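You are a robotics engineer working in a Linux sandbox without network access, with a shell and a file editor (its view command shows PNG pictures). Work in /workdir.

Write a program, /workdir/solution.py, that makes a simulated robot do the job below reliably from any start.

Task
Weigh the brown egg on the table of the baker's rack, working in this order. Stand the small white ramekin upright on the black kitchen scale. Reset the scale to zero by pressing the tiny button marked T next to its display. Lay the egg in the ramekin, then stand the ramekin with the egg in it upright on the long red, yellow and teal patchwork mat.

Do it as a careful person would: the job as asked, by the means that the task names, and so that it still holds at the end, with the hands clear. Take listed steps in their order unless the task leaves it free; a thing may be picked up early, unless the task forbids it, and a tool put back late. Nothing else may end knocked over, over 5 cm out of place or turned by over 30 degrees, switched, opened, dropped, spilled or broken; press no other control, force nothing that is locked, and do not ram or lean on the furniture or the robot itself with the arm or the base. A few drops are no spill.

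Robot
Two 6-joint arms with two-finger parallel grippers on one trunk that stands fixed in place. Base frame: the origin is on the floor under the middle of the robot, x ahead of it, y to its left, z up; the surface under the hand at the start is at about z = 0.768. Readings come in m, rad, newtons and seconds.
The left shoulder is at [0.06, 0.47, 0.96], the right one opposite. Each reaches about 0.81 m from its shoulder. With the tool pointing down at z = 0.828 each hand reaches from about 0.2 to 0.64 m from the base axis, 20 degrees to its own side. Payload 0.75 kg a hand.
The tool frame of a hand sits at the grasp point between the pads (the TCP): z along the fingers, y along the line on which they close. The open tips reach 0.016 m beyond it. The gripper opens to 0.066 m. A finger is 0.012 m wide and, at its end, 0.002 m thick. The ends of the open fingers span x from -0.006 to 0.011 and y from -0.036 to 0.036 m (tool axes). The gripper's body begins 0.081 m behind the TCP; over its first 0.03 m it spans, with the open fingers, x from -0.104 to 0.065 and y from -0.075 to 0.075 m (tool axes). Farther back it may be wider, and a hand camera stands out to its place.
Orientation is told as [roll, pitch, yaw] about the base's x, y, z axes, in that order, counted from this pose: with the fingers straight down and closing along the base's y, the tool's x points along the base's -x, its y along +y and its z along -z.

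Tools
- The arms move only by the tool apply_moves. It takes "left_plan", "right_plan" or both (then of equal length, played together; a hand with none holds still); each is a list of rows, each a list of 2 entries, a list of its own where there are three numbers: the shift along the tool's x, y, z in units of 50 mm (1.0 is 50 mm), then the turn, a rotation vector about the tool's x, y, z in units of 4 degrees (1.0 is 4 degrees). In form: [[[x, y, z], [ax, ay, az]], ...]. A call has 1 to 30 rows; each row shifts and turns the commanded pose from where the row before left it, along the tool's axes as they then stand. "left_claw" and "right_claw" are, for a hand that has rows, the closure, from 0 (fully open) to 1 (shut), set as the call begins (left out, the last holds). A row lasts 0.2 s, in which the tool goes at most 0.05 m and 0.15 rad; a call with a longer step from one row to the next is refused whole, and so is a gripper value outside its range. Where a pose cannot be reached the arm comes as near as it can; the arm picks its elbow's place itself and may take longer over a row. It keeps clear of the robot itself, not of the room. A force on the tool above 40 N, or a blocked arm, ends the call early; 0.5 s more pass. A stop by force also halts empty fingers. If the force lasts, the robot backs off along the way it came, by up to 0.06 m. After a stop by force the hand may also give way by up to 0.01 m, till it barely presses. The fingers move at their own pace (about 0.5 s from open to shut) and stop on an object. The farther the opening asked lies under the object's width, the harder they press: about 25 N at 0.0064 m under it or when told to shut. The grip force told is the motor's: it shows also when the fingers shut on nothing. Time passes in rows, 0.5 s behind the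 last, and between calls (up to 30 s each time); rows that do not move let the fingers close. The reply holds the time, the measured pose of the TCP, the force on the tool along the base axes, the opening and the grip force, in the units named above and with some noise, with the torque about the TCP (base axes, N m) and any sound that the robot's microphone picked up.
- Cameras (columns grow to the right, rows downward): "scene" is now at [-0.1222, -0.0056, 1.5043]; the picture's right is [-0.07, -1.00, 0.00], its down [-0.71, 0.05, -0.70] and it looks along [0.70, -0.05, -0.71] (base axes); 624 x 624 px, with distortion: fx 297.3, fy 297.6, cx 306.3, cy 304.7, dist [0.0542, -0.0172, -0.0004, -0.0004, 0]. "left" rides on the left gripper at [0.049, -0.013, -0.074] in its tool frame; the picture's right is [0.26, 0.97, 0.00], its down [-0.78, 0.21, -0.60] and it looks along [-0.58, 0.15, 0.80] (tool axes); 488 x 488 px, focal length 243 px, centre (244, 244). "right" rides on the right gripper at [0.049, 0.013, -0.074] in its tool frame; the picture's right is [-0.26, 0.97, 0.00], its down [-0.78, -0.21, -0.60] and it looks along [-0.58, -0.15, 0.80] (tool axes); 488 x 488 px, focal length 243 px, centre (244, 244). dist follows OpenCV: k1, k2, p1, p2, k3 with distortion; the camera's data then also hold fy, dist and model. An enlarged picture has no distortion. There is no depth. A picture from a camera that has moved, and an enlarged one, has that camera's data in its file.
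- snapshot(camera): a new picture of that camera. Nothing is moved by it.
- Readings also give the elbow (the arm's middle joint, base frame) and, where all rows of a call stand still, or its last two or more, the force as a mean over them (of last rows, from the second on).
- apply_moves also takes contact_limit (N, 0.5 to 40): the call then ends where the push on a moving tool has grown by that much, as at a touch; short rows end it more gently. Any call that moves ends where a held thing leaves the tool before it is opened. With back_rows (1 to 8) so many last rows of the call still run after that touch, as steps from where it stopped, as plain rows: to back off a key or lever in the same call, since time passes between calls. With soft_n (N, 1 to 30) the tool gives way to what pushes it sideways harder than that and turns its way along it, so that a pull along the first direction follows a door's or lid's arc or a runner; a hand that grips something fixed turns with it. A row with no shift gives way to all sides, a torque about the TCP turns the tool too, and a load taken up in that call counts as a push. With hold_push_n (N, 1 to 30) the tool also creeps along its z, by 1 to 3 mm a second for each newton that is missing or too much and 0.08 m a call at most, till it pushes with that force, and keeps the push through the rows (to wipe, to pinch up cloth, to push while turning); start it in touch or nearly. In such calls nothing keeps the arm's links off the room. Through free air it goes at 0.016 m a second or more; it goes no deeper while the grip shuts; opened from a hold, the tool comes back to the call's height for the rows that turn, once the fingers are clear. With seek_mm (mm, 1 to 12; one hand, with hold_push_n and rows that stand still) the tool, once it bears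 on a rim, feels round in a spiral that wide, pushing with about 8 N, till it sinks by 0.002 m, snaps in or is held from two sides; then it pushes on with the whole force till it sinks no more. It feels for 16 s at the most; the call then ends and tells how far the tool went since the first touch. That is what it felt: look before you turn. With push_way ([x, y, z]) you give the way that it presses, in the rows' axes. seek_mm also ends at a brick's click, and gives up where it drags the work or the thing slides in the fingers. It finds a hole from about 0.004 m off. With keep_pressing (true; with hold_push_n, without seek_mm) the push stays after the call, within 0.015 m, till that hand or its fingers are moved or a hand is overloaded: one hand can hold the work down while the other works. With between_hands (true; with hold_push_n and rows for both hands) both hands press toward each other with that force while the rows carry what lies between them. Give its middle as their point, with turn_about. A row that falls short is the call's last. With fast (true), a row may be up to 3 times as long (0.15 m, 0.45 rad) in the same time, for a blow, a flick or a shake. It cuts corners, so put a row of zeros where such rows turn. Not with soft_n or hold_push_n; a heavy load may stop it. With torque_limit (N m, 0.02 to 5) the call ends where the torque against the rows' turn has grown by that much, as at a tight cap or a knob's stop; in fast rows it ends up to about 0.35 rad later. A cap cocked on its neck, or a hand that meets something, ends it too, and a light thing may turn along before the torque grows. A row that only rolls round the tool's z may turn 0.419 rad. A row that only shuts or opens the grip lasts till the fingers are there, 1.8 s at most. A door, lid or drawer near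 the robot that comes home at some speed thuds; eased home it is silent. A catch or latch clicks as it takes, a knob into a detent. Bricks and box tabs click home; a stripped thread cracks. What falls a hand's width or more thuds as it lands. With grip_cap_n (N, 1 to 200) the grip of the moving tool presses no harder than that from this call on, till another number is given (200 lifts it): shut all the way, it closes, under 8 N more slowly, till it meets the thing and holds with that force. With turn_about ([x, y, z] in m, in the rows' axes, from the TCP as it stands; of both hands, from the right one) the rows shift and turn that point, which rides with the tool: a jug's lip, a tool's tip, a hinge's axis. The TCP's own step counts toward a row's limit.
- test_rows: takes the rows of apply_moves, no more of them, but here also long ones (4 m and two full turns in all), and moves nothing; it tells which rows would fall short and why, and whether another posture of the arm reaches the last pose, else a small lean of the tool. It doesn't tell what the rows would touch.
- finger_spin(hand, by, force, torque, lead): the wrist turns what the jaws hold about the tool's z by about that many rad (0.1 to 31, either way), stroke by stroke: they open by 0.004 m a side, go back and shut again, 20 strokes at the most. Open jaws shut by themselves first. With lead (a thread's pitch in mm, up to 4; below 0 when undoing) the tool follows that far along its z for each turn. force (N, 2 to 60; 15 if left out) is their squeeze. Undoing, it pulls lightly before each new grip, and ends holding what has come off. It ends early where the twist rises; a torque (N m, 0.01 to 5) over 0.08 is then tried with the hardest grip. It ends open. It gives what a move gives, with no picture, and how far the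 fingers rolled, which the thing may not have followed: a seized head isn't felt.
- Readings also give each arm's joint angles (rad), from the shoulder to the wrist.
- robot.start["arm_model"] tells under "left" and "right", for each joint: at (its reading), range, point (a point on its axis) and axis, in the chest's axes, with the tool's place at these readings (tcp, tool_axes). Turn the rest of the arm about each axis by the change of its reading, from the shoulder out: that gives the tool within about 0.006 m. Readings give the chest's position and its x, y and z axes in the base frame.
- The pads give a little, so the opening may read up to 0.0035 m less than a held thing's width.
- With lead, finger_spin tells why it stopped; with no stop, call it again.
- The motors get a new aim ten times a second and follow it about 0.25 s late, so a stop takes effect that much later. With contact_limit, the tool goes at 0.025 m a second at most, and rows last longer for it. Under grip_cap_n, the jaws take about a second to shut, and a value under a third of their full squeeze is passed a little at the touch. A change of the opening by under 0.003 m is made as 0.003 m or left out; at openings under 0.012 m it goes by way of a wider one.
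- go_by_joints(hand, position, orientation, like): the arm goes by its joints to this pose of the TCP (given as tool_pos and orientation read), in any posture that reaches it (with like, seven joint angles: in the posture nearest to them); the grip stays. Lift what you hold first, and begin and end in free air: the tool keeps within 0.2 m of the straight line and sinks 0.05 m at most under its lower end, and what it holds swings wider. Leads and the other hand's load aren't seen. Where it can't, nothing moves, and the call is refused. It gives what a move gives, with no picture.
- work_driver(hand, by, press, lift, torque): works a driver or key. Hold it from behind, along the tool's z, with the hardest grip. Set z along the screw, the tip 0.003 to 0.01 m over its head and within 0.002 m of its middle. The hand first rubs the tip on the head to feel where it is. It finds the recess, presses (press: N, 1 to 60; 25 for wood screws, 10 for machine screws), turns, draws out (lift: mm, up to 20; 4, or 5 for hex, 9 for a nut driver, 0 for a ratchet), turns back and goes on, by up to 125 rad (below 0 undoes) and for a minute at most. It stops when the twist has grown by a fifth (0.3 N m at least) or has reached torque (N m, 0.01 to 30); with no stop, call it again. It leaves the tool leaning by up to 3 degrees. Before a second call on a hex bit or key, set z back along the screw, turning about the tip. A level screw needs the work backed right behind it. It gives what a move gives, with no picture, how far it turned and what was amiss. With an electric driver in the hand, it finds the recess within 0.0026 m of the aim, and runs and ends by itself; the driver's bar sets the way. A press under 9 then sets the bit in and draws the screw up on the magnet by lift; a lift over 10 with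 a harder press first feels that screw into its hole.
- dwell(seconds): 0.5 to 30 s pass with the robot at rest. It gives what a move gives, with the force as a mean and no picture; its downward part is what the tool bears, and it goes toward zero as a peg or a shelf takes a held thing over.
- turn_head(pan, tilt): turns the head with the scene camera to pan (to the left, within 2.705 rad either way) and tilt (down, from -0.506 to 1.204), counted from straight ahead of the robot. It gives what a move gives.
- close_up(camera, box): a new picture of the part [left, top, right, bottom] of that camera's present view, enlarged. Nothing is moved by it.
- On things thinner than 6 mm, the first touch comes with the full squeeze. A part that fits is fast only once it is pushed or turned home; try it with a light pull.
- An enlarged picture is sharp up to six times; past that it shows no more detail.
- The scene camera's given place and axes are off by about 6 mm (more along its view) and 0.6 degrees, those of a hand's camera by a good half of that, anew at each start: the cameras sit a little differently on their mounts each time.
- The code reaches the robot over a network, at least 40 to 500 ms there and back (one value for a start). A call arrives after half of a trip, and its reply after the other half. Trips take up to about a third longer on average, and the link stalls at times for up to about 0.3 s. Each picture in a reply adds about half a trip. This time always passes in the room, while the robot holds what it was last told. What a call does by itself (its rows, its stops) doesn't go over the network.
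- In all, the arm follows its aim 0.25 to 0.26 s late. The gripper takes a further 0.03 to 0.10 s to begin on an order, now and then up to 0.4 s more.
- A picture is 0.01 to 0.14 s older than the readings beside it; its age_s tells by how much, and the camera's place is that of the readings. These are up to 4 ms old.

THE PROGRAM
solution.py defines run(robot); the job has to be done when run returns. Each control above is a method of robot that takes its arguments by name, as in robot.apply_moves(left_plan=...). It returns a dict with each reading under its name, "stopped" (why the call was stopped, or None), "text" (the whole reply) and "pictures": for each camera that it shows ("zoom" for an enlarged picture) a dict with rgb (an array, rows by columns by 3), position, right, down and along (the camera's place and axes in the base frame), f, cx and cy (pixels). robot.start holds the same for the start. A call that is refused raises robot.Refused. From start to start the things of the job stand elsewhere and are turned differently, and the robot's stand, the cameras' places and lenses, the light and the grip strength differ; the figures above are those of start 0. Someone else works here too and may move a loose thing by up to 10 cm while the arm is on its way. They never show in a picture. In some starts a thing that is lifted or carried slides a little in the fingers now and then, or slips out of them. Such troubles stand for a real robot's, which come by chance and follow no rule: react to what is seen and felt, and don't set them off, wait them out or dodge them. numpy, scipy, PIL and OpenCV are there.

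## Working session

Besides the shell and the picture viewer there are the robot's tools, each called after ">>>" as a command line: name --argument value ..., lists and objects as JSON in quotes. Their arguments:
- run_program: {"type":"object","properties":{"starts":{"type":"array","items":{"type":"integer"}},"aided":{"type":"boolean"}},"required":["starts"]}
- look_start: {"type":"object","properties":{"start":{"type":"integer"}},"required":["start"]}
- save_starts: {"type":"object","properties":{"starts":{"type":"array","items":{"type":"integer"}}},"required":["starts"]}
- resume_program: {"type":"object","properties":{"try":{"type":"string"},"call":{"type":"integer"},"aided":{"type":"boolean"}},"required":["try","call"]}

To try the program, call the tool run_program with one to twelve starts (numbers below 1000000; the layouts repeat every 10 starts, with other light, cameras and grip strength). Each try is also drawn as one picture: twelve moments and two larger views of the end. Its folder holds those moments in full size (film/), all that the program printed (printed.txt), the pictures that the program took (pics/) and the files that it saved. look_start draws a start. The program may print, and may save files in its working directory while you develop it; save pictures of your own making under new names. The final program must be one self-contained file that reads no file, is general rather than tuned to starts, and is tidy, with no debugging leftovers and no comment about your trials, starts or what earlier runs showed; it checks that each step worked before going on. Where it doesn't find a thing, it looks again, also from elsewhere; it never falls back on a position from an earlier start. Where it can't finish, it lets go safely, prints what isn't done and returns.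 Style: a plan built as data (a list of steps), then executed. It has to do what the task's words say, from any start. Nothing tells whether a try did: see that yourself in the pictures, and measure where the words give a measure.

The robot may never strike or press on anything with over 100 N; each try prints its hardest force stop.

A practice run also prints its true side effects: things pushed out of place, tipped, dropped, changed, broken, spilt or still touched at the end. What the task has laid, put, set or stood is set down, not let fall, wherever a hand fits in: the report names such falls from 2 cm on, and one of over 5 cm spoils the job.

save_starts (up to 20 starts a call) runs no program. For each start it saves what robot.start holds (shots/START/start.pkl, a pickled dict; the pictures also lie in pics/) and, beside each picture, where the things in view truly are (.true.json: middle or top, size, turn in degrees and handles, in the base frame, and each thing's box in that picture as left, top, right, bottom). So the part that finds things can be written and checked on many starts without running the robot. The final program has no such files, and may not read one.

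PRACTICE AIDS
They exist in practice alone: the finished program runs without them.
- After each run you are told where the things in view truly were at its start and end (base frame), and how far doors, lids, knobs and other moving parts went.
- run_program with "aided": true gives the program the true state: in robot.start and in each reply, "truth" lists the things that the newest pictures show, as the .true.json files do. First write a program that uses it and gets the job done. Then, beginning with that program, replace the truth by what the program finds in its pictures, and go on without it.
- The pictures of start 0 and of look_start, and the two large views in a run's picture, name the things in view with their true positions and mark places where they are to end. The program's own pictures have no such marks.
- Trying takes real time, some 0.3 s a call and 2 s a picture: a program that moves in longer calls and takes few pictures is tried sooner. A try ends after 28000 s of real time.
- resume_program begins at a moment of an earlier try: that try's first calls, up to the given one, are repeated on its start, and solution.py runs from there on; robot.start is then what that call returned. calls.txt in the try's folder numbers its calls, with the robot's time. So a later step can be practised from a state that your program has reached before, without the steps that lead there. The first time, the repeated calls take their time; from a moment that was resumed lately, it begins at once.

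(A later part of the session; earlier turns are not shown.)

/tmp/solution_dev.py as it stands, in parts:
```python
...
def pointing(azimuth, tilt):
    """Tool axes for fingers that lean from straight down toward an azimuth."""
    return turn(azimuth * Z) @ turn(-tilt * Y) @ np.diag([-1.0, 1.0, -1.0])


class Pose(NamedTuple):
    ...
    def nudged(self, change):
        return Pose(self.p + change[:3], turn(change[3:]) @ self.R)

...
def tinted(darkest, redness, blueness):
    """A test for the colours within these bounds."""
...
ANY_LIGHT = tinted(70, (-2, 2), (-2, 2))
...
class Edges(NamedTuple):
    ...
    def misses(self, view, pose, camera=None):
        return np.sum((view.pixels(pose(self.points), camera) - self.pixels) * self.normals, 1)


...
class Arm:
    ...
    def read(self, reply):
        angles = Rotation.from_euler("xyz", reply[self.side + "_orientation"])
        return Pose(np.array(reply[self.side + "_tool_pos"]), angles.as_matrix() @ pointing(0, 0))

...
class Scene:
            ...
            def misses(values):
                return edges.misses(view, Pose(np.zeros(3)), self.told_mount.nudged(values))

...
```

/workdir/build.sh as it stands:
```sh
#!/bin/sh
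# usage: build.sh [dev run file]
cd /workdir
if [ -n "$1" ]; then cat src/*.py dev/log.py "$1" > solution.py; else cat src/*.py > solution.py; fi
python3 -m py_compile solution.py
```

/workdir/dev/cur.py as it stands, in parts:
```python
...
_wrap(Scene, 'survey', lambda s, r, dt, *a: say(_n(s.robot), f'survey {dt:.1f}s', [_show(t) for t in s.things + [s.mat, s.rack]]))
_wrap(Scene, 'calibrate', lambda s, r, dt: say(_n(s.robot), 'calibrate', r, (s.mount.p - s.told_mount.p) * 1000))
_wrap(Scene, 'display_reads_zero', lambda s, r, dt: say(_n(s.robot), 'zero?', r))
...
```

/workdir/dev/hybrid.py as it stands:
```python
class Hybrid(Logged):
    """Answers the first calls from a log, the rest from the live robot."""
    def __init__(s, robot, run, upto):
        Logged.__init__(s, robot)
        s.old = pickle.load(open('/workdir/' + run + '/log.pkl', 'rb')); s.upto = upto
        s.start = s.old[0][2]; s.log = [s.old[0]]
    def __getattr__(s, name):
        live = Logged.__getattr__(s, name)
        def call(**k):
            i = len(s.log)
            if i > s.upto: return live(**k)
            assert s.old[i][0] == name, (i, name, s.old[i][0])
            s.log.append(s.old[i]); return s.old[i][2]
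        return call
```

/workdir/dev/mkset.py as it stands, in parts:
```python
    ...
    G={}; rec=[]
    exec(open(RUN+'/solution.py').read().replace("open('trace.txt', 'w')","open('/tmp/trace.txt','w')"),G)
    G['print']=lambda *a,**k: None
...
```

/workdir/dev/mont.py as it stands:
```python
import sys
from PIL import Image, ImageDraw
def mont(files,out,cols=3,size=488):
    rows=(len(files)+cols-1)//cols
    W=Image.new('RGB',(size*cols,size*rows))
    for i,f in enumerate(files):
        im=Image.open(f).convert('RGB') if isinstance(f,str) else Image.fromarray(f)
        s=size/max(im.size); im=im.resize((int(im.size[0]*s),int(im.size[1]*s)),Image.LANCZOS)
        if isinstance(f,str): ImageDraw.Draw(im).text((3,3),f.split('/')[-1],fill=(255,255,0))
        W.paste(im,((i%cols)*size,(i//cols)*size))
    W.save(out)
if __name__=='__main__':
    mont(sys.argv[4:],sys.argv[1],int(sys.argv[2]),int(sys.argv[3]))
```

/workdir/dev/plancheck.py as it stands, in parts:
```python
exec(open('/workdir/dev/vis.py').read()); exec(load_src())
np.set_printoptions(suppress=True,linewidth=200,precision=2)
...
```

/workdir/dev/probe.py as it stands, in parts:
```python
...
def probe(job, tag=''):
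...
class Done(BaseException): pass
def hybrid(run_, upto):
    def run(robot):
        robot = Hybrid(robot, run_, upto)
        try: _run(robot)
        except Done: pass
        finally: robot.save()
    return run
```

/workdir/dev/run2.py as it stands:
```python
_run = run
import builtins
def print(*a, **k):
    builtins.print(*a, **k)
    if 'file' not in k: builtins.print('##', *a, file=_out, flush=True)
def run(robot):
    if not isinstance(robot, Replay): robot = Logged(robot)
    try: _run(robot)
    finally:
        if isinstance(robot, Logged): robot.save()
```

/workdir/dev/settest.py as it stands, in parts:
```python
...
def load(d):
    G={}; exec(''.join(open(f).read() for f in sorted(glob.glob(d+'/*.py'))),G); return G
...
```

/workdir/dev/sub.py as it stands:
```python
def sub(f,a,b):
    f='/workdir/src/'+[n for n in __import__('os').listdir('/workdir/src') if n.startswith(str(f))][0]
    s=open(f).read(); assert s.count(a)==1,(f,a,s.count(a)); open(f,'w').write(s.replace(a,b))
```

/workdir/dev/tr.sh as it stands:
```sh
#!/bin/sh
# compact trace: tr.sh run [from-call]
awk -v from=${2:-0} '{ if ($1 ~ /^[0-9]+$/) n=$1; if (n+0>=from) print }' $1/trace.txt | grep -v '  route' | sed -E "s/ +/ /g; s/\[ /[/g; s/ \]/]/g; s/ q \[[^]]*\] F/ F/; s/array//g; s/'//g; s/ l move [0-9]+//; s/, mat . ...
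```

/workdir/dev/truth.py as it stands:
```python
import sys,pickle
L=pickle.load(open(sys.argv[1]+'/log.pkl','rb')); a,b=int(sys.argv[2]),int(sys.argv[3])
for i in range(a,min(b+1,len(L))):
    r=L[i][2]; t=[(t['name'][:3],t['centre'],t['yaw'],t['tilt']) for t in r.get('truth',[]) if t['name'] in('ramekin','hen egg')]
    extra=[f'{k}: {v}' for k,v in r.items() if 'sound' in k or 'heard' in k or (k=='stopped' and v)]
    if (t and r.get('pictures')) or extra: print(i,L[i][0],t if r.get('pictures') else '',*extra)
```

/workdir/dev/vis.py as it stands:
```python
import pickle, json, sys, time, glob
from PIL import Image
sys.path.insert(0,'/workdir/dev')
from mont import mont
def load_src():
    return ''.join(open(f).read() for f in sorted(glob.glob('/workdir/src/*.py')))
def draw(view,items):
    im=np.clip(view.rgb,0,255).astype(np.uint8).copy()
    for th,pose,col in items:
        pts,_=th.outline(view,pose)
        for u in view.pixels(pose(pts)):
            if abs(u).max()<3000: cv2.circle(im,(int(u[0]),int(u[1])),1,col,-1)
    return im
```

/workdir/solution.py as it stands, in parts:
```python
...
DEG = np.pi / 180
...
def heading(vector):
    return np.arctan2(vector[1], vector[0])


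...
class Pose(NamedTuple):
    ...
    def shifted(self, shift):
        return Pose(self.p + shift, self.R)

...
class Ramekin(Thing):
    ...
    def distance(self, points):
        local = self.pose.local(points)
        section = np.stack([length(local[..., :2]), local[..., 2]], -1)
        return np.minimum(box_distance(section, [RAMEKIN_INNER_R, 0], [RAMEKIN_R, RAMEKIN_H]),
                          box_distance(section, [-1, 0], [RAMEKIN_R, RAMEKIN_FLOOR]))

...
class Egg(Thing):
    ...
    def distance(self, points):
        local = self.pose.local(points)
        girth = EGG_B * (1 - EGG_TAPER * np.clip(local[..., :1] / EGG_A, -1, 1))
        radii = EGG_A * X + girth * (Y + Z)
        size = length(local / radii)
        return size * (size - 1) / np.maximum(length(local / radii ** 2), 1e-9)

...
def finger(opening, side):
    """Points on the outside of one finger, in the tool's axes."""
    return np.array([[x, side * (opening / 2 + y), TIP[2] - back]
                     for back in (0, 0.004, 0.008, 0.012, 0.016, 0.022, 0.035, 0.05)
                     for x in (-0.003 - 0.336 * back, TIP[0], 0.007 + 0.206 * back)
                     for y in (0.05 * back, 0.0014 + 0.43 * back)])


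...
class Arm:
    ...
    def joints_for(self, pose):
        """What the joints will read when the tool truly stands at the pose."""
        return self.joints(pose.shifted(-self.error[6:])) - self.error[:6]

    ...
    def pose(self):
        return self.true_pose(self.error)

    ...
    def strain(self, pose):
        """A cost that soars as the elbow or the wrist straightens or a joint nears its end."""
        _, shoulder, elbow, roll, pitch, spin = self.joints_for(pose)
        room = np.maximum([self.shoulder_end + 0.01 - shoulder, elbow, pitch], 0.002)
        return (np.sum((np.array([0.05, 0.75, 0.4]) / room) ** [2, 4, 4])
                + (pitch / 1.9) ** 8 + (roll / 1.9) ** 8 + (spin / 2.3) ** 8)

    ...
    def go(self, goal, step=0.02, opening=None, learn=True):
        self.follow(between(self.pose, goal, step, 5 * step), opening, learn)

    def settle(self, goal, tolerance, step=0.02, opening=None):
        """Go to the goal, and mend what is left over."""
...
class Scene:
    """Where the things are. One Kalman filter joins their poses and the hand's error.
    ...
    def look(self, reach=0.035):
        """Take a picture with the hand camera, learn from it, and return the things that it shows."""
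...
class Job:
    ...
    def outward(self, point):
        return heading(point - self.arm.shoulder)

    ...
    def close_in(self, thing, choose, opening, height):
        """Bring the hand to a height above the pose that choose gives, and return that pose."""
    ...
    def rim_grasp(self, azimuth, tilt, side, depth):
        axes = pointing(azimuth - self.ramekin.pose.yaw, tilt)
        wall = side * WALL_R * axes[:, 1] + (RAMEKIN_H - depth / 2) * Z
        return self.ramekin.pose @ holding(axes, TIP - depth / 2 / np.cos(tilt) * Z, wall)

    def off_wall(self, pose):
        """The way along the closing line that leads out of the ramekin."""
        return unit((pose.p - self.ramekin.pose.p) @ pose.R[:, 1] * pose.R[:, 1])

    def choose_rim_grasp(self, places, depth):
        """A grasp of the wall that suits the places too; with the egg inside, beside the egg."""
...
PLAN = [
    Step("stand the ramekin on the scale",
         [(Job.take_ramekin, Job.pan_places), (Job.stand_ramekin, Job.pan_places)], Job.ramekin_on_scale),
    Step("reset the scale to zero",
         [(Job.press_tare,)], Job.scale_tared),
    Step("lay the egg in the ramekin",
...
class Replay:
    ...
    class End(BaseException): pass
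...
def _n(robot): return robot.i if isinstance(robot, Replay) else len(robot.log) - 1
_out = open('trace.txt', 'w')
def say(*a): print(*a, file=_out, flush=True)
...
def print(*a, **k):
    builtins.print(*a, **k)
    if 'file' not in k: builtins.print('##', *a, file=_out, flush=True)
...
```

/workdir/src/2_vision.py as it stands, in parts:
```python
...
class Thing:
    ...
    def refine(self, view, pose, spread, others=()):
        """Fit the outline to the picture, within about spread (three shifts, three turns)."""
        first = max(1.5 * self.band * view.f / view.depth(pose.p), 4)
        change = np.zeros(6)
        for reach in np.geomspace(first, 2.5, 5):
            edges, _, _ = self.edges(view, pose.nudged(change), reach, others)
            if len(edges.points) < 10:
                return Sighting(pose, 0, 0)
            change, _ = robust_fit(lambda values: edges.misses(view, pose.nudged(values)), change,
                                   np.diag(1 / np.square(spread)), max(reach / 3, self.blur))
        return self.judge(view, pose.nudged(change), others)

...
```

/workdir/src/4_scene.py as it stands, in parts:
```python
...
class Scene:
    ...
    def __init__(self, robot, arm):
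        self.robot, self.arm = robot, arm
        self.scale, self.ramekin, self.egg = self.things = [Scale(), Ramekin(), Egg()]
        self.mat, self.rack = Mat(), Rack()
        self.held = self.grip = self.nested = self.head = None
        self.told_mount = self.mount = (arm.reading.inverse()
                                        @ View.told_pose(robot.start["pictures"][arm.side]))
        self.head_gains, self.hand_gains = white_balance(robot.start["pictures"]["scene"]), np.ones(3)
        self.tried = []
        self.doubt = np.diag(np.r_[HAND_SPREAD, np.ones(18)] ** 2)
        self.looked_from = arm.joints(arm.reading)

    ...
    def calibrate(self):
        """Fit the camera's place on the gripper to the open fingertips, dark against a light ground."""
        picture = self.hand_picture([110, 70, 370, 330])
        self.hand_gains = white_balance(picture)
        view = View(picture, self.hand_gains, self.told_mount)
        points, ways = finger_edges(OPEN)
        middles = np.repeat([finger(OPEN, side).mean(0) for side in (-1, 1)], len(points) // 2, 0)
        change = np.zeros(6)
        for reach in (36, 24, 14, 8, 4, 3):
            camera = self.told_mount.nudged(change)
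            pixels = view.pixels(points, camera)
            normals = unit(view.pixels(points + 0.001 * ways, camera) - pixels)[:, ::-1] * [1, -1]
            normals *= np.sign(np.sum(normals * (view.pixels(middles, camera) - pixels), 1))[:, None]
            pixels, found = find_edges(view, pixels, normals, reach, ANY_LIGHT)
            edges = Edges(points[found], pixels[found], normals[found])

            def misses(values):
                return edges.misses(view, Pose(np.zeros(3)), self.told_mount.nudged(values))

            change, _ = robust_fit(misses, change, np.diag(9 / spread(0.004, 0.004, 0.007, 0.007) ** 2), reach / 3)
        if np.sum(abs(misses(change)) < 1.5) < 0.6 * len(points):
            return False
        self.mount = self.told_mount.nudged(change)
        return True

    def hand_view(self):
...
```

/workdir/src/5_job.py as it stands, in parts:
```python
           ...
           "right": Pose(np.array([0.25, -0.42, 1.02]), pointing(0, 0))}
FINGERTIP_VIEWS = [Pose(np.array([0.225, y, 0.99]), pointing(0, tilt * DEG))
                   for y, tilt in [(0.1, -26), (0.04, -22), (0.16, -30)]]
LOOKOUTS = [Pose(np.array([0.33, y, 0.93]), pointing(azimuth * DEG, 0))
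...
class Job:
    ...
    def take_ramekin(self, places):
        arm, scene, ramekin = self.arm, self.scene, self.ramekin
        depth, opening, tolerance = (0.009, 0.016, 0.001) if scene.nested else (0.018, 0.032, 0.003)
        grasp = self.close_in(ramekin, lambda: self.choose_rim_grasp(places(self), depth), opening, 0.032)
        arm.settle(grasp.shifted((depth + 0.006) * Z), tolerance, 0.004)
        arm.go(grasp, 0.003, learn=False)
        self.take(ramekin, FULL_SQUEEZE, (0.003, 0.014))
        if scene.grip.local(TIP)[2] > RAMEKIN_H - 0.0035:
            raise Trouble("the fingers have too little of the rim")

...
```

>>> resume_program --try "runs/018_start50" --call 74 --aided true

```text
start 50: the program ran to its end; ended at 169 s after 17 calls; force stops 0; side effects: ramekin is still touched; picture: runs/021_start50/film.png
truly, at the start (base frame, m): ramekin middle [0.506, 0.101, 0.787], turned -1.0 degrees; kitchen scale pan top [0.538, 0.26, 0.788], turned -90.0 degrees; kitchen scale tare button middle [0.434, 0.205, 0.789], slid to -0.0 (shut 0.0, open 0.002); hen egg middle [0.595, 0.117, 0.791], turned -16.0 degrees; quilted table mat middle [0.481, -0.182, 0.773], its own corners [[0.553, -0.424, 0.773], [0.551, 0.053, 0.773], [0.413, 0.058, 0.773], [0.414, -0.419, 0.773]], 100% lying open; kitchen scale middle [0.52, 0.26, 0.779], turned -90.0 degrees; bread box door middle [0.614, -0.165, 0.882], turned to -0.0 degrees (shut 0.0, open 92.0); blue canning jar middle [0.665, -0.2, 1.181], turned 90.0 degrees
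truly, at the end (base frame, m): ramekin middle [0.541, 0.265, 0.805], turned 34.0 degrees; kitchen scale pan top [0.538, 0.26, 0.788], turned -90.0 degrees; hen egg middle [0.542, 0.266, 0.819], turned -12.0 degrees; quilted table mat middle [0.481, -0.182, 0.773], its own corners [[0.553, -0.424, 0.773], [0.551, 0.053, 0.773], [0.413, 0.058, 0.773], [0.414, -0.419, 0.773]], 100% lying open; kitchen scale middle [0.52, 0.26, 0.779], turned -90.0 degrees; bread box door middle [0.614, -0.165, 0.882], turned to -0.0 degrees (shut 0.0, open 92.0); mug middle [0.802, 0.285, 1.172], turned -165.0 degrees; mug middle [0.801, 0.12, 1.172], turned -180.0 degrees
truly, parts that move: kitchen scale tare button slides from 0 (shut) to 2 (open) mm: -0 at the start, -0 to 2 on the way, -0 at the end; bread box door turns from 0 (shut) to 92 (open) degrees: -0 at the start, -0 to -0 on the way, -0 at the end
Next: stand the ramekin on the scale
Next: reset the scale to zero
Next: lay the egg in the ramekin
Next: stand the ramekin with the egg on the mat
0 above r 24.7 z 39.0 r 25.5 z 43.3 lean 0.4 w 0.0163 F [0.7, -0.5, -1.6] [([0.541, 0.265, 0.805], 34.0, 0), ([0.542, 0.265, 0.819], -12.0, 45)]
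1 12 r 24.4 z 33.9 r 25.0 z 38.1 lean 0.4 w 0.0163 F [4.6, -3.3, -2.5] [([0.541, 0.265, 0.805], 34.0, 0), ([0.542, 0.265, 0.819], -12.0, 45)]
2 9 r 24.3 z 34.2 r 25.1 z 38.4 lean 0.4 w 0.0163 F [2.1, -1.1, -0.8] [([0.541, 0.265, 0.805], 34.0, 0), ([0.542, 0.265, 0.819], -12.0, 45)]
3 6 r 23.1 z 30.0 r 23.8 z 34.2 lean 0.5 w 0.0163 F [-7.8, 5.4, -1.2] [([0.541, 0.265, 0.805], 34.0, 0), ([0.542, 0.266, 0.819], -12.0, 45)]
4 3 r 24.1 z 26.4 r 25.0 z 30.6 lean 1.0 w 0.0163 F [-6.7, 4.9, -2.2] [([0.54, 0.266, 0.805], 34.0, 0), ([0.541, 0.266, 0.819], -12.0, 45)]
5 0 r 24.5 z 25.0 r 25.6 z 29.2 lean 1.1 w 0.0163 F [-0.9, 0.4, -0.8] [([0.541, 0.265, 0.805], 34.0, 0), ([0.542, 0.266, 0.819], -12.0, 45)]
```

```bash
cd /workdir && cat runs/018_start50/solution.py dev/hybrid.py dev/probe.py > solution.py; cat >> solution.py <<'EOF'
_take = Job.take_ramekin
def take_ramekin(self, places):
    arm, scene, ramekin = self.arm, self.scene, self.ramekin
    if not scene.nested: return _take(self, places)
    depth, opening, tolerance = (0.009, 0.016, 0.001)
    grasp = self.close_in(ramekin, lambda: self.choose_rim_grasp(places(self), depth), opening, 0.032)
    arm.settle(grasp.shifted((depth + 0.006) * Z), tolerance, 0.004)
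    off = grasp.p - ramekin.pose.p
    for inset in (-1, 0, 1, 2, 3, 4, 5):
        scene.look()
        g = Pose(ramekin.pose.p + off - inset / 1000 * self.off_wall(grasp), grasp.R)
        arm.settle(g.shifted((depth + 0.006) * Z), tolerance, 0.004, opening=0.022 if inset > 1 else None) if inset < 2 else arm.settle(g.shifted((depth + 0.006) * Z), tolerance, 0.004)
        probe(self, f'above {inset}')
        arm.go(g, 0.003, learn=False)
        probe(self, f'   down {inset}')
        arm.go(g.shifted(0.022 * Z), 0.004, learn=False)
    raise Done()
PLAN[3].actions[0] = (take_ramekin, Job.mat_places)
run = hybrid('runs/018_start50', 74)
EOF
```

```text
(no output)
```

>>> resume_program --try "runs/018_start50" --call 74 --aided true

```text
start 50: the program ran to its end; ended at 239 s after 70 calls; force stops 0; side effects: none; picture: runs/022_start50/film.png
truly, at the start (base frame, m): ramekin middle [0.506, 0.101, 0.787], turned -1.0 degrees; kitchen scale pan top [0.538, 0.26, 0.788], turned -90.0 degrees; kitchen scale tare button middle [0.434, 0.205, 0.789], slid to -0.0 (shut 0.0, open 0.002); hen egg middle [0.595, 0.117, 0.791], turned -16.0 degrees; quilted table mat middle [0.481, -0.182, 0.773], its own corners [[0.553, -0.424, 0.773], [0.551, 0.053, 0.773], [0.413, 0.058, 0.773], [0.414, -0.419, 0.773]], 100% lying open; kitchen scale middle [0.52, 0.26, 0.779], turned -90.0 degrees; bread box door middle [0.614, -0.165, 0.882], turned to -0.0 degrees (shut 0.0, open 92.0); blue canning jar middle [0.665, -0.2, 1.181], turned 90.0 degrees
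truly, at the end (base frame, m): ramekin middle [0.539, 0.275, 0.805], turned 35.0 degrees; kitchen scale pan top [0.538, 0.26, 0.788], turned -90.0 degrees; hen egg middle [0.54, 0.276, 0.819], turned -8.0 degrees; quilted table mat middle [0.481, -0.182, 0.773], its own corners [[0.553, -0.424, 0.773], [0.551, 0.053, 0.773], [0.413, 0.058, 0.773], [0.414, -0.419, 0.773]], 100% lying open; kitchen scale middle [0.52, 0.26, 0.779], turned -90.0 degrees; mug middle [0.802, 0.285, 1.172], turned -165.0 degrees; bread box door middle [0.614, -0.165, 0.882], turned to -0.0 degrees (shut 0.0, open 92.0); mug middle [0.801, 0.12, 1.172], turned -180.0 degrees
truly, parts that move: kitchen scale tare button slides from 0 (shut) to 2 (open) mm: -0 at the start, -0 to -0 on the way, -0 at the end; bread box door turns from 0 (shut) to 92 (open) degrees: -0 at the start, -0 to -0 on the way, -0 at the end
Next: stand the ramekin on the scale
Next: reset the scale to zero
Next: lay the egg in the ramekin
Next: stand the ramekin with the egg on the mat
0 above -1 r 25.2 z 38.8 r 26.0 z 43.0 lean 0.2 w 0.0163 F [1.1, -1.4, -2.7] [([0.541, 0.265, 0.805], 34.0, 0), ([0.542, 0.265, 0.819], -12.0, 45)]
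1    down -1 r 26.3 z 34.0 r 27.3 z 38.3 lean 0.2 w 0.0163 F [2.3, -2.5, 4.7] [([0.544, 0.264, 0.805], 34.0, 0), ([0.545, 0.264, 0.819], -12.0, 45)]
2 above 0 r 24.2 z 38.8 r 25.0 z 43.0 lean 0.2 w 0.0163 F [-6.6, 5.4, -2.0] [([0.544, 0.264, 0.805], 34.0, 0), ([0.545, 0.264, 0.819], -12.0, 45)]
3    down 0 r 24.5 z 25.0 r 25.6 z 29.2 lean 1.0 w 0.0163 F [1.5, -0.2, -1.0] [([0.544, 0.263, 0.805], 34.0, 0), ([0.545, 0.264, 0.819], -12.0, 45)]
4 above 1 r 24.3 z 38.1 r 25.1 z 42.3 lean 0.2 w 0.0163 F [-1.7, 0.6, -3.4] [([0.543, 0.264, 0.805], 34.0, 0), ([0.544, 0.264, 0.819], -12.0, 45)]
5    down 1 r 24.3 z 25.4 r 25.5 z 29.6 lean 0.9 w 0.0163 F [1.6, -0.2, -1.6] [([0.543, 0.264, 0.805], 34.0, 0), ([0.544, 0.265, 0.819], -12.0, 45)]
6 above 2 r 24.2 z 39.2 r 25.1 z 43.5 lean 0.1 w 0.0163 F [9.9, -7.2, -0.4] [([0.542, 0.265, 0.805], 35.0, 0), ([0.543, 0.266, 0.819], -12.0, 45)]
7    down 2 r 24.3 z 25.5 r 25.3 z 29.6 lean 0.7 w 0.0163 F [0.8, 0.8, -1.6] [([0.542, 0.267, 0.805], 35.0, 0), ([0.543, 0.268, 0.819], -10.0, 45)]
8 above 3 r 21.3 z 38.6 r 22.3 z 42.8 lean 0.2 w 0.0163 F [8.9, -6.1, -0.6] [([0.541, 0.268, 0.805], 35.0, 0), ([0.542, 0.268, 0.819], -10.0, 45)]
9    down 3 r 23.5 z 27.5 r 24.7 z 31.7 lean 0.7 w 0.0163 F [-2.0, 1.4, -0.5] [([0.541, 0.269, 0.805], 35.0, 0), ([0.542, 0.27, 0.819], -9.0, 45)]
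10 above 4 r 20.3 z 39.0 r 21.3 z 43.2 lean 0.3 w 0.0163 F [-5.5, 3.6, -2.1] [([0.541, 0.27, 0.805], 35.0, 0), ([0.542, 0.27, 0.819], -9.0, 45)]
11    down 4 r 24.0 z 26.1 r 25.0 z 30.3 lean 0.6 w 0.0163 F [-5.3, 4.2, -1.6] [([0.54, 0.272, 0.805], 35.0, 0), ([0.541, 0.272, 0.819], -8.0, 45)]
12 above 5 r 21.0 z 38.8 r 22.1 z 43.0 lean 0.3 w 0.0163 F [-6.1, 3.7, -1.9] [([0.539, 0.274, 0.805], 35.0, 0), ([0.54, 0.274, 0.819], -9.0, 45)]
13    down 5 r 24.6 z 25.4 r 25.6 z 29.6 lean 0.6 w 0.0159 F [-5.0, 2.6, -1.5] [([0.539, 0.275, 0.805], 35.0, 0), ([0.54, 0.275, 0.819], -8.0, 45)]
```

```bash
cd /workdir && cat > dev/exp_walls.py <<'EOF'
_take = Job.take_ramekin
def take_ramekin(self, places):
    arm, scene, ramekin = self.arm, self.scene, self.ramekin
    if not scene.nested: return _take(self, places)
    depth, opening, tolerance = (0.009, 0.021, 0.0015)
    builtins.print('believed egg axis', (self.egg.pose.R[:, 0]).round(2), 'up end', heading(self.egg.pose.R[:, 0] * np.sign(self.egg.pose.R[2, 0])) / DEG)
    for swing, side in [(s, d) for d in (-1, 1) for s in (0, 30, 60, -30, -60)]:
        try:
            grasp = self.close_in(ramekin, lambda: self.rim_grasp(self.outward(ramekin.pose.p) + swing * DEG, 28 * DEG, side, depth), opening, 0.032)
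            arm.settle(grasp.shifted((depth + 0.006) * Z), tolerance, 0.004)
            arm.go(grasp, 0.003, learn=False)
            probe(self, f'wall {heading(self.off_wall(grasp)) / DEG:.0f} gap {1000 * self.egg.distance(grasp(finger(0.012, -side))).min():.1f}')
            arm.go(grasp.shifted(0.04 * Z), 0.006, learn=False)
        except Trouble as t:
            builtins.print(t)
            arm.go(arm.pose.shifted(0.04 * Z), 0.006, learn=False)
    raise Done()
PLAN[3].actions[0] = (take_ramekin, Job.mat_places)
EOF
grep -n "Next: stand the ramekin with" -B2 runs/018_start5[034]/trace.txt | grep zero; cat runs/018_start53/solution.py dev/hybrid.py dev/probe.py dev/exp_walls.py > solution.py; echo "run = hybrid('runs/018_start53', $(grep 'Next: stand the ramekin with' -B1 runs/018_start53/trace.txt | head -1 | cut -d' ' -f1))" | tee -a solution.py
```

```text
runs/018_start50/trace.txt-77-66 zero? False
runs/018_start53/trace.txt-77-66 zero? False
runs/018_start54/trace.txt-75-65 zero? False
run = hybrid('runs/018_start53', 66)
```

>>> resume_program --try "runs/018_start53" --call 66 --aided true

```text
start 53: the program ran to its end; ended at 314 s after 103 calls; force stops 0; side effects: none; picture: runs/023_start53/film.png
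truly, at the start (base frame, m): ramekin middle [0.408, 0.065, 0.787], turned 20.0 degrees; kitchen scale pan top [0.488, 0.21, 0.788], turned -90.0 degrees; kitchen scale tare button middle [0.384, 0.155, 0.789], slid to -0.0 (shut 0.0, open 0.002); hen egg middle [0.568, 0.052, 0.791], turned -59.0 degrees; quilted table mat middle [0.431, -0.232, 0.773], its own corners [[0.503, -0.474, 0.773], [0.501, 0.003, 0.773], [0.363, 0.008, 0.773], [0.364, -0.469, 0.773]], 100% lying open; bread box door middle [0.564, -0.215, 0.882], turned to -0.0 degrees (shut 0.0, open 92.0); kitchen scale middle [0.47, 0.21, 0.779], turned -90.0 degrees; blue canning jar middle [0.615, -0.25, 1.181], turned 90.0 degrees; bread box middle [0.689, -0.215, 0.884], turned -90.0 degrees; mug middle [0.752, 0.235, 1.172], turned -165.0 degrees
truly, at the end (base frame, m): ramekin middle [0.54, 0.214, 0.805], turned 18.0 degrees; kitchen scale pan top [0.488, 0.21, 0.788], turned -90.0 degrees; kitchen scale tare button middle [0.384, 0.155, 0.789], slid to -0.0 (shut 0.0, open 0.002); hen egg middle [0.541, 0.211, 0.82], turned -6.0 degrees; quilted table mat middle [0.431, -0.232, 0.773], its own corners [[0.503, -0.474, 0.773], [0.501, 0.003, 0.773], [0.363, 0.008, 0.773], [0.364, -0.469, 0.773]], 100% lying open; kitchen scale middle [0.47, 0.21, 0.779], turned -90.0 degrees; mug middle [0.752, 0.235, 1.172], turned -165.0 degrees; mug middle [0.751, 0.07, 1.172], turned -180.0 degrees; bread box door middle [0.564, -0.215, 0.882], turned to -0.0 degrees (shut 0.0, open 92.0); blue canning jar middle [0.615, -0.25, 1.181], turned 90.0 degrees
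truly, parts that move: kitchen scale tare button slides from 0 (shut) to 2 (open) mm: -0 at the start, -0 to 2 on the way, -0 at the end; bread box door turns from 0 (shut) to 92 (open) degrees: -0 at the start, -0 to -0 on the way, -0 at the end
Next: stand the ramekin on the scale
Next: reset the scale to zero
Next: lay the egg in the ramekin
Next: stand the ramekin with the egg on the mat
believed egg axis [ 0.8  0.2 -0.5] up end -163.97431377344805
0 wall -121 gap -6.5 r 28.1 z 34.8 r 29.1 z 39.7 lean 0.1 w 0.021 F [2.1, -1.5, 6.1] [([0.502, 0.214, 0.805], 35.0, 0), ([0.503, 0.213, 0.819], 16.0, 50)]
1 wall -91 gap -3.8 r 26.3 z 33.0 r 27.1 z 37.9 lean 0.5 w 0.0216 F [-3.7, 4.0, 2.5] [([0.505, 0.216, 0.805], 34.0, 0), ([0.506, 0.216, 0.819], 19.0, 51)]
2 wall -61 gap -1.7 r 24.4 z 30.2 r 24.8 z 35.1 lean 0.9 w 0.021 F [1.1, -1.7, -0.2] [([0.506, 0.216, 0.805], 34.0, 0), ([0.506, 0.217, 0.819], 19.0, 51)]
3 wall -151 gap -7.7 r 27.8 z 34.5 r 28.8 z 39.4 lean 1.1 w 0.021 F [-0.5, 2.4, 7.0] [([0.514, 0.218, 0.805], 34.0, 0), ([0.514, 0.219, 0.819], 19.0, 51)]
4 wall 180 gap -6.0 r 27.9 z 34.3 r 28.0 z 39.0 lean 0.3 w 0.0207 F [-2.1, 1.7, 6.7] [([0.523, 0.216, 0.805], 34.0, 0), ([0.523, 0.217, 0.819], 18.0, 51)]
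5 wall 60 gap -1.1 r 23.3 z 27.8 r 24.1 z 32.8 lean 1.7 w 0.0204 F [-6.8, 1.4, 0.0] [([0.522, 0.215, 0.805], 33.0, 0), ([0.523, 0.214, 0.819], 18.0, 51)]
6 wall 90 gap -1.5 r 24.5 z 28.0 r 25.3 z 32.7 lean 0.3 w 0.0204 F [3.0, -2.3, 1.0] [([0.524, 0.211, 0.805], 34.0, 0), ([0.524, 0.21, 0.819], 15.0, 49)]
7 wall 120 gap -3.5 r 25.9 z 31.9 r 26.7 z 36.7 lean 0.4 w 0.021 F [3.3, -2.9, 5.5] [([0.529, 0.205, 0.805], 37.0, 0), ([0.53, 0.204, 0.819], 8.0, 48)]
8 wall 30 gap -2.6 r 24.9 z 26.5 r 25.5 z 31.4 lean 1.1 w 0.0213 F [-3.6, 1.7, -0.3] [([0.527, 0.206, 0.805], 38.0, 0), ([0.528, 0.204, 0.82], 8.0, 49)]
9 wall -0 gap -3.0 r 25.9 z 30.7 r 27.2 z 35.4 lean 0.4 w 0.0204 F [7.0, -2.3, 1.9] [([0.528, 0.208, 0.805], 37.0, 0), ([0.529, 0.206, 0.82], 8.0, 50)]
```

```bash
cd /workdir && python3 - <<'EOF'
exec(open('dev/sub.py').read())
sub(5,'''FINGERTIP_VIEWS = [Pose(np.array([0.225, y, 0.99]), pointing(0, tilt * DEG))
                   for y, tilt in [(0.1, -26), (0.04, -22), (0.16, -30)]]''','''FINGERTIP_VIEWS = [Pose(np.array([x, y, 0.95]), pointing(azimuth * DEG, tilt * DEG))
                   for x, y, azimuth, tilt in [(0.04, 0.14, -95, -15), (0.07, 0.06, -120, -5), (0.05, 0.1, -70, -30)]]''')
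sub(5,'(0.009, 0.016, 0.001) if scene.nested','(0.011, 0.021, 0.0015) if scene.nested')
sub(4,'''dark against a light ground."""''','''dark against the robot's platform."""''')
sub(4,'''        change = np.zeros(6)
        for reach in (36''','''        ground, change = tinted(0.65 * np.median(view.rgb), (-2, 2), (-2, 2)), np.zeros(6)
        for reach in (36''')
sub(4,'reach, ANY_LIGHT)','reach, ground)')
sub(4,'''        if np.sum(abs(misses(change)) < 1.5) < 0.6 * len(points):
            return False
        self.mount = self.told_mount.nudged(change)
        return True
''','''        agreement = np.sum(abs(misses(change)) < 1.5) / len(points)
        if agreement > self.mount_agreement:
            self.mount, self.mount_agreement = self.told_mount.nudged(change), agreement
        return agreement > 0.8
''')
sub(4,'''        self.head_gains, self.hand_gains = white''','''        self.mount_agreement = 0.4
        self.head_gains, self.hand_gains = white''')
s=open('dev/trace.py').read()
s=s.replace("'calibrate', r, (s.mount.p","'calibrate', r, round(s.mount_agreement, 2), (s.mount.p")
open('dev/trace.py','w').write(s)
EOF
cat dev/trace.py dev/run2.py > dev/cur.py; ./build.sh dev/cur.py; grep -n "out of reach" -B8 runs/018_start56/trace.txt | cut -c1-220
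```

```text
62-  choose 0.5s az -119 tilt 44 q [-0.65, 1.16, 0.89, -0.91, 1.06, 1.95]
63-  route 0.1s top 0.831
64-54 l move 13 [447.9  22.  811. ] miss [-1.4 -0.1  3.5] q [ -2. -10.   6.   4.   2.   2.] F [3.3, -4.0, -1.7] w 0.0536 t 113.3
65-55 l move 6 [447.9  22.  797. ] miss [ 1.5 -0.3  2. ] q [ 0. -1. -7.  6.  2. -1.] F [6.0, -4.5, -2.7] w 0.0536 t 116.0
66-56 l move 1 [449.4  21.8 799. ] miss [ 0.2 -0.3  0.9] q [-0.  0. -4.  1.  3. -0.] F [-12.7, 8.3, -1.6] w 0.0656 t 117.8
67-57 l move 5 [449.4  21.8 829. ] miss [-0.2  0.1  0.8] q [ 0. -1. -1. -1.  4.  9.] F [10.9, -7.4, -2.1] w 0.0656 t 120.3
68-  choose 1.3s az -27 tilt 50 q [-1.01, 0.95, 1.39, 1.55, 0.42, -1.93]
69-  route 1.1s top 0.855
70:## Trouble: the left arm stopped: left hand out of reach, approached as far as the arm can
```

```bash
cd /workdir && dev/tr.sh runs/018_start56 44 230 | head -50; python3 - <<'EOF'
import pickle
L=pickle.load(open('/workdir/runs/018_start56/log.pkl','rb'))
for i in (58,):
    r=L[i][2]; print(r['text'][:900]); print(len(L[i][1]['left_plan']))
EOF
```

```text
44 [618.9 45.5 848.7] miss [-3. -1.3 -1.8] F [-3.8, 4.2, 2.6] w 0.0656
45 look 0.1s [egg [660.9 24.9 791.4] y-145 t6] e [0.1 0.1 0.1 1.2 -1.1 -0.6] [2.1 11.6 -1.1] 
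 choose 0.9s az -47 tilt 58 q [-0.6, 1.4, 0.53, -0.74, 0.31, 0.83]
46 [657. 29.2 822.4] miss [0.6 -1.8 0.8] F [4.9, -2.6, -3.3] w 0.0656
47 look 0.1s [egg [661.1 25. 791.4] y-144 t7] e [0. 0. 0. 1.2 -1.1 -0.5] [1.9 11.7 -1.1] 
48 [657.2 29.3 797.4] miss [-0.1 -0.3 0.1] F [-0.4, 2.0, -1.8] w 0.0656
49 look 0.1s [] e [0. 0. 0. 1.2 -1.1 -0.5] [1.9 11.7 -1.1] 
50 grip 10 0.0536 9.9
51 [656.8 28.3 812.3] miss [-1.5 0.8 -4.9] F [13.3, -6.2, -6.4] w 0.0536
52 [656.8 28.3 812.3] miss [0. 0. -1.2] F [17.2, -8.7, -6.8] w 0.0536
53 look 0.1s [] e [0. 0. 0. 1.2 -1.1 -0.5] [1.9 11.7 -1.1] (([3. , 1. , 8.2]), np.float64(-3.0))
 choose 0.5s az -119 tilt 44 q [-0.65, 1.16, 0.89, -0.91, 1.06, 1.95]
54 [447.9 22. 811.] miss [-1.4 -0.1 3.5] F [3.3, -4.0, -1.7] w 0.0536
55 [447.9 22. 797.] miss [1.5 -0.3 2.] F [6.0, -4.5, -2.7] w 0.0536
56 [449.4 21.8 799.] miss [0.2 -0.3 0.9] F [-12.7, 8.3, -1.6] w 0.0656
57 [449.4 21.8 829.] miss [-0.2 0.1 0.8] F [10.9, -7.4, -2.1] w 0.0656
 choose 1.3s az -27 tilt 50 q [-1.01, 0.95, 1.39, 1.55, 0.42, -1.93]
## Trouble: the left arm stopped: left hand out of reach, approached as far as the arm can
59 [315.4 30.3 858.2] miss [0.6 0.8 -1.9] F [-0.8, 1.5, 0.8] w 0.0656
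60 [285.3 82.2 858.2] miss [1.8 -1.5 0.3] F [-3.0, 2.7, 0.7] w 0.0656
61 [250. 330. 990.] miss [3.5 0.3 -0.9] F [0.6, -1.2, 2.7] w 0.0656
 filled False 0.008
65 survey 2.7s [scale [391.8 175.3 788.] y-1 t0, ramekin [502.7 176.5 788.] y30 t0, egg [441.8 20.1 791.2] y137 t0
66 zero? True
## Next: lay the egg in the ramekin
 choose 0.8s az -50 tilt 10 q [-0.88, 1.14, 0.74, -0.02, 1.11, 0.0]
67 [436.5 26.4 874.5] miss [-1.4 -0.9 -2.1] F [11.7, -15.5, 0.8] w 0.0656
68 look 0.2s [egg [442. 20.6 791.4] y135 t3] e [0. 0.2 0.1 0.8 -0.9 -0.5] [1.3 10.9 -1.9] 
 choose 1.1s az -52 tilt 10 q [-0.88, 1.13, 0.74, -0.02, 1.11, 0.05]
69 [442.3 20.2 825.4] miss [1. 0.8 4.5] F [8.8, -10.2, -0.1] w 0.0656
70 [442.3 20.2 825.4] miss [-1.3 0.4 -0.5] F [1.2, -2.6, -1.2] w 0.0656
71 look 0.1s [egg [442.2 20.5 791.3] y135 t5] e [0. 0.1 0.1 0.8 -0.9 -0.5] [0.9 11. -1.3] 
72 [442.5 20.1 800.3] miss [-0.5 -0.7 -0.] F [-6.4, 6.4, -1.9] w 0.0656
73 look 0.1s [egg [442.1 20.4 791.2] y135 t8] e [0. 0. 0.1 0.6 -0.8 -0.5] [1.2 11.1 -0.6] 
74 grip 10 0.0412 9.3
75 [442.9 18.9 816.6] miss [0.1 0.5 0.4] F [10.0, -9.8, -0.3] w 0.0412
76 look 0.1s [egg [442. 20.3 804.8] y134 t10] e [0. 0. 0.1 0.6 -0.8 -0.5] [1.2 11.1 -0.6] (([3.8, -1.3, 10.7]), np.float64(-5.3))
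 choose 0.1s az -4 tilt 45 q [-0.78, 0.74, 1.62, 1.31, 0.52, -1.83]
77 [497.9 178. 871.3] miss [2.5 -0.4 3.] F [3.5, -1.4, -1.1] w 0.041
78 look 0.1s [egg [507.2 176.7 862.3] y-177 t44, ramekin [501.1 176.4 788.] y30 t0] e [0. 0.1 0.2 0.2 -0.8 -0.8] [3.4 11.5 0.4] (([4.2, -1.1, 11.3]), np.float64(-4.7))
79 [496.1 177.8 861.2] miss [-0.8 -0.9 -3.7] F [0.8, 0.8, -1.9] w 0.041
80 [496.1 177.8 861.2] miss [-0.1 0.2 -0.8] F [-0.5, -0.1, -2.3] w 0.0404
81 look 0.2s [egg [502.1 177.4 849.3] y178 t45, ramekin [500.7 176.8 788.] y30 t0] e [0. 0. 0.3 -0.4 -0.8 -0.6] [4.7 11.1 1.7] (([3.4, -0.7, 11.4]), np.float64(-4.6))
82 [495. 177.9 839.2] miss [-1. 0.3 -2.1] F [1.7, -1.4, -4.9] w 0.0404
83 [495. 177.9 839.2] miss [-0.4 0.2 1.3] F [-0.8, 2.6, -2.7] w 0.0404
84 look 0.1s [egg [500.2 176.6 828.8] y177 t42, ramekin [500.9 176.4 788.] y30 t0] e [-0. 0.1 0.2 0. -1. -0.6] [3.9 11.6 0.9] (([3.2, -0.7, 11.1]), np.float64(-4.9))
85 [494.7 177.7 839.] miss [-0.3 -0.2 1.] F [2.1, -2.5, -1.8] w 0.0476
86 [494.7 177.7 869.] miss [-1.4 2.1 0.5] F [-5.0, 6.6, -2.1] w 0.0476
87 [250. 330. 990.] miss [-0.3 -1.3 0.2] F [0.1, 1.1, 1.1] w 0.0476
 filled True 0.163
time: 126.0
left_tool_pos: [0.3146, 0.0161, 0.8327]
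left_orientation: [0.103, -0.861, -1.239]
left_force: [-3.2, 10.5, 0.6]
left_wrist_torque: [-0.32, -0.13, -0.12]
left_gripper_width: 0.0656
left_finger_force: 0.0
left_joint angles: [1.04, 0.464, 0.0, 2.03, 2.918, 0.222, -3.053]
left_elbow: [0.155, 0.308, 1.202]
left hand out of reach, approached as far as the arm can: row 13 (row 13: joint 6 at its end (1 is at the shoulder); short by 0.016 m and 0.122 rad)
right_tool_pos: [0.2494, -0.4179, 1.0222]
right_orientation: [0.012, -0.007, 0.0]
right_force: [0.4, -0.1, -0.1]
right_wrist_torque: [0.0, 0.01, -0.01]
right_gripper_width: 0.066
right_finger_force: 0.0
right_joint angles: [0.258, -0.543, 0.0, 2.199, 0.01, 1.477, 0.257]
right_elbow: [-0.0409, -0.4971, 1.248]
left joints allow a turn about the tool's z of: [0.0, -6.109]
chest position: [-0.0001, -0.0002, 0.9599]
chest axes: [[1.0, 0.
22
```

```bash
cd /workdir && cat > t.py <<'EOF'
import sys
exec(open('/workdir/dev/vis.py').read())
RUN='runs/018_start56'
exec(open(RUN+'/solution.py').read().replace("open('trace.txt', 'w')","open('/tmp/trace.txt','w')"))
import builtins; print=builtins.print
np.set_printoptions(precision=3)
_r=Scene.route
def rt(s,g,b):
    p=_r(s,g,b)
    if s.robot.i==57:
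        print('egg',s.egg.pose.p,s.egg.pose.yaw/DEG,s.egg.pose.R, s.nested, 'goal',g.p)
        for q in [s.arm.pose]+p: print(q.p,s.arm.joints_for(q),round(s.arm.strain(q),1))
        raise Replay.End()
    return p
Scene.route=rt
try: run(Replay(RUN))
except Replay.End: pass
EOF
python3 t.py; python3 dev/truth.py runs/018_start56 44 66
```

```text
Next: stand the ramekin on the scale
Next: reset the scale to zero
Next: lay the egg in the ramekin
egg [0.45  0.018 0.791] 145.48937745472048 [[-0.824 -0.54  -0.171]
 [ 0.567 -0.789 -0.239]
 [-0.006 -0.294  0.956]] None goal [0.411 0.037 0.855]
[0.449 0.022 0.83 ] [-0.647  1.106  0.884 -0.879  1.101  1.912] 0.8
[0.449 0.022 0.838] [-0.647  1.093  0.882 -0.873  1.111  1.899] 0.8
[0.449 0.022 0.846] [-0.647  1.079  0.879 -0.867  1.122  1.885] 0.8
[0.433 0.023 0.846] [-0.67   0.99   1.06  -0.93   0.989  1.896] 0.5
[0.416 0.024 0.846] [-0.696  0.915  1.213 -1.004  0.866  1.906] 0.4
[0.399 0.024 0.842] [-0.728  0.858  1.347 -1.101  0.746  1.933] 0.4
[0.383 0.025 0.83 ] [-0.765  0.827  1.466 -1.246  0.627  2.005] 0.6
[0.366 0.026 0.83 ] [-0.808  0.778  1.57  -1.395  0.526  2.064] 0.9
[0.35  0.027 0.83 ] [-0.857  0.735  1.662 -1.588  0.433  2.158] 1.6
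[0.333 0.028 0.83 ] [-0.913  0.699  1.741 -1.848  0.352  2.313] 3.5
[0.317 0.029 0.83 ] [-0.975  0.669  1.808 -2.209  0.29   2.56 ] 9.3
[0.3  0.03 0.83] [-1.043  0.645  1.862 -2.679  0.259  2.909] 27.9
[0.316 0.031 0.833] [-1.046  0.647  1.843 -3.016  0.23   3.149] 61.8
[0.332 0.032 0.837] [-1.05   0.653  1.816  2.864  0.219 -2.827] 43.1
[0.348 0.033 0.841] [-1.053  0.663  1.781  2.448  0.231 -2.505] 18.6
[0.363 0.034 0.844] [-1.056  0.677  1.738  2.088  0.266 -2.236] 8.1
[0.379 0.035 0.848] [-1.057  0.695  1.687  1.807  0.318 -2.043] 3.6
[0.395 0.036 0.852] [-1.057  0.717  1.626  1.593  0.384 -1.914] 1.7
[0.411 0.037 0.855] [-1.055  0.744  1.556  1.427  0.458 -1.827] 0.9
45 snapshot [('ram', [0.494, 0.161, 0.805], 124.0, 0), ('hen', [0.653, 0.009, 0.791], -153.0, 0)]
47 snapshot [('ram', [0.494, 0.161, 0.805], 124.0, 0), ('hen', [0.653, 0.009, 0.791], -153.0, 0)]
49 snapshot [('ram', [0.494, 0.161, 0.805], 124.0, 0), ('hen', [0.653, 0.009, 0.791], -153.0, 0)]
53 snapshot [('ram', [0.494, 0.161, 0.805], 124.0, 0), ('hen', [0.652, 0.009, 0.804], -154.0, 0)]
63 close_up [('ram', [0.494, 0.161, 0.805], 124.0, 0), ('hen', [0.437, 0.007, 0.789], 132.0, 25)]
64 close_up [('ram', [0.494, 0.161, 0.805], 124.0, 0), ('hen', [0.437, 0.007, 0.789], 132.0, 25)]
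65 close_up [('ram', [0.494, 0.161, 0.805], 124.0, 0), ('hen', [0.437, 0.007, 0.789], 132.0, 25)]
66 close_up [('ram', [0.494, 0.161, 0.805], 124.0, 0), ('hen', [0.437, 0.007, 0.789], 132.0, 25)]
```

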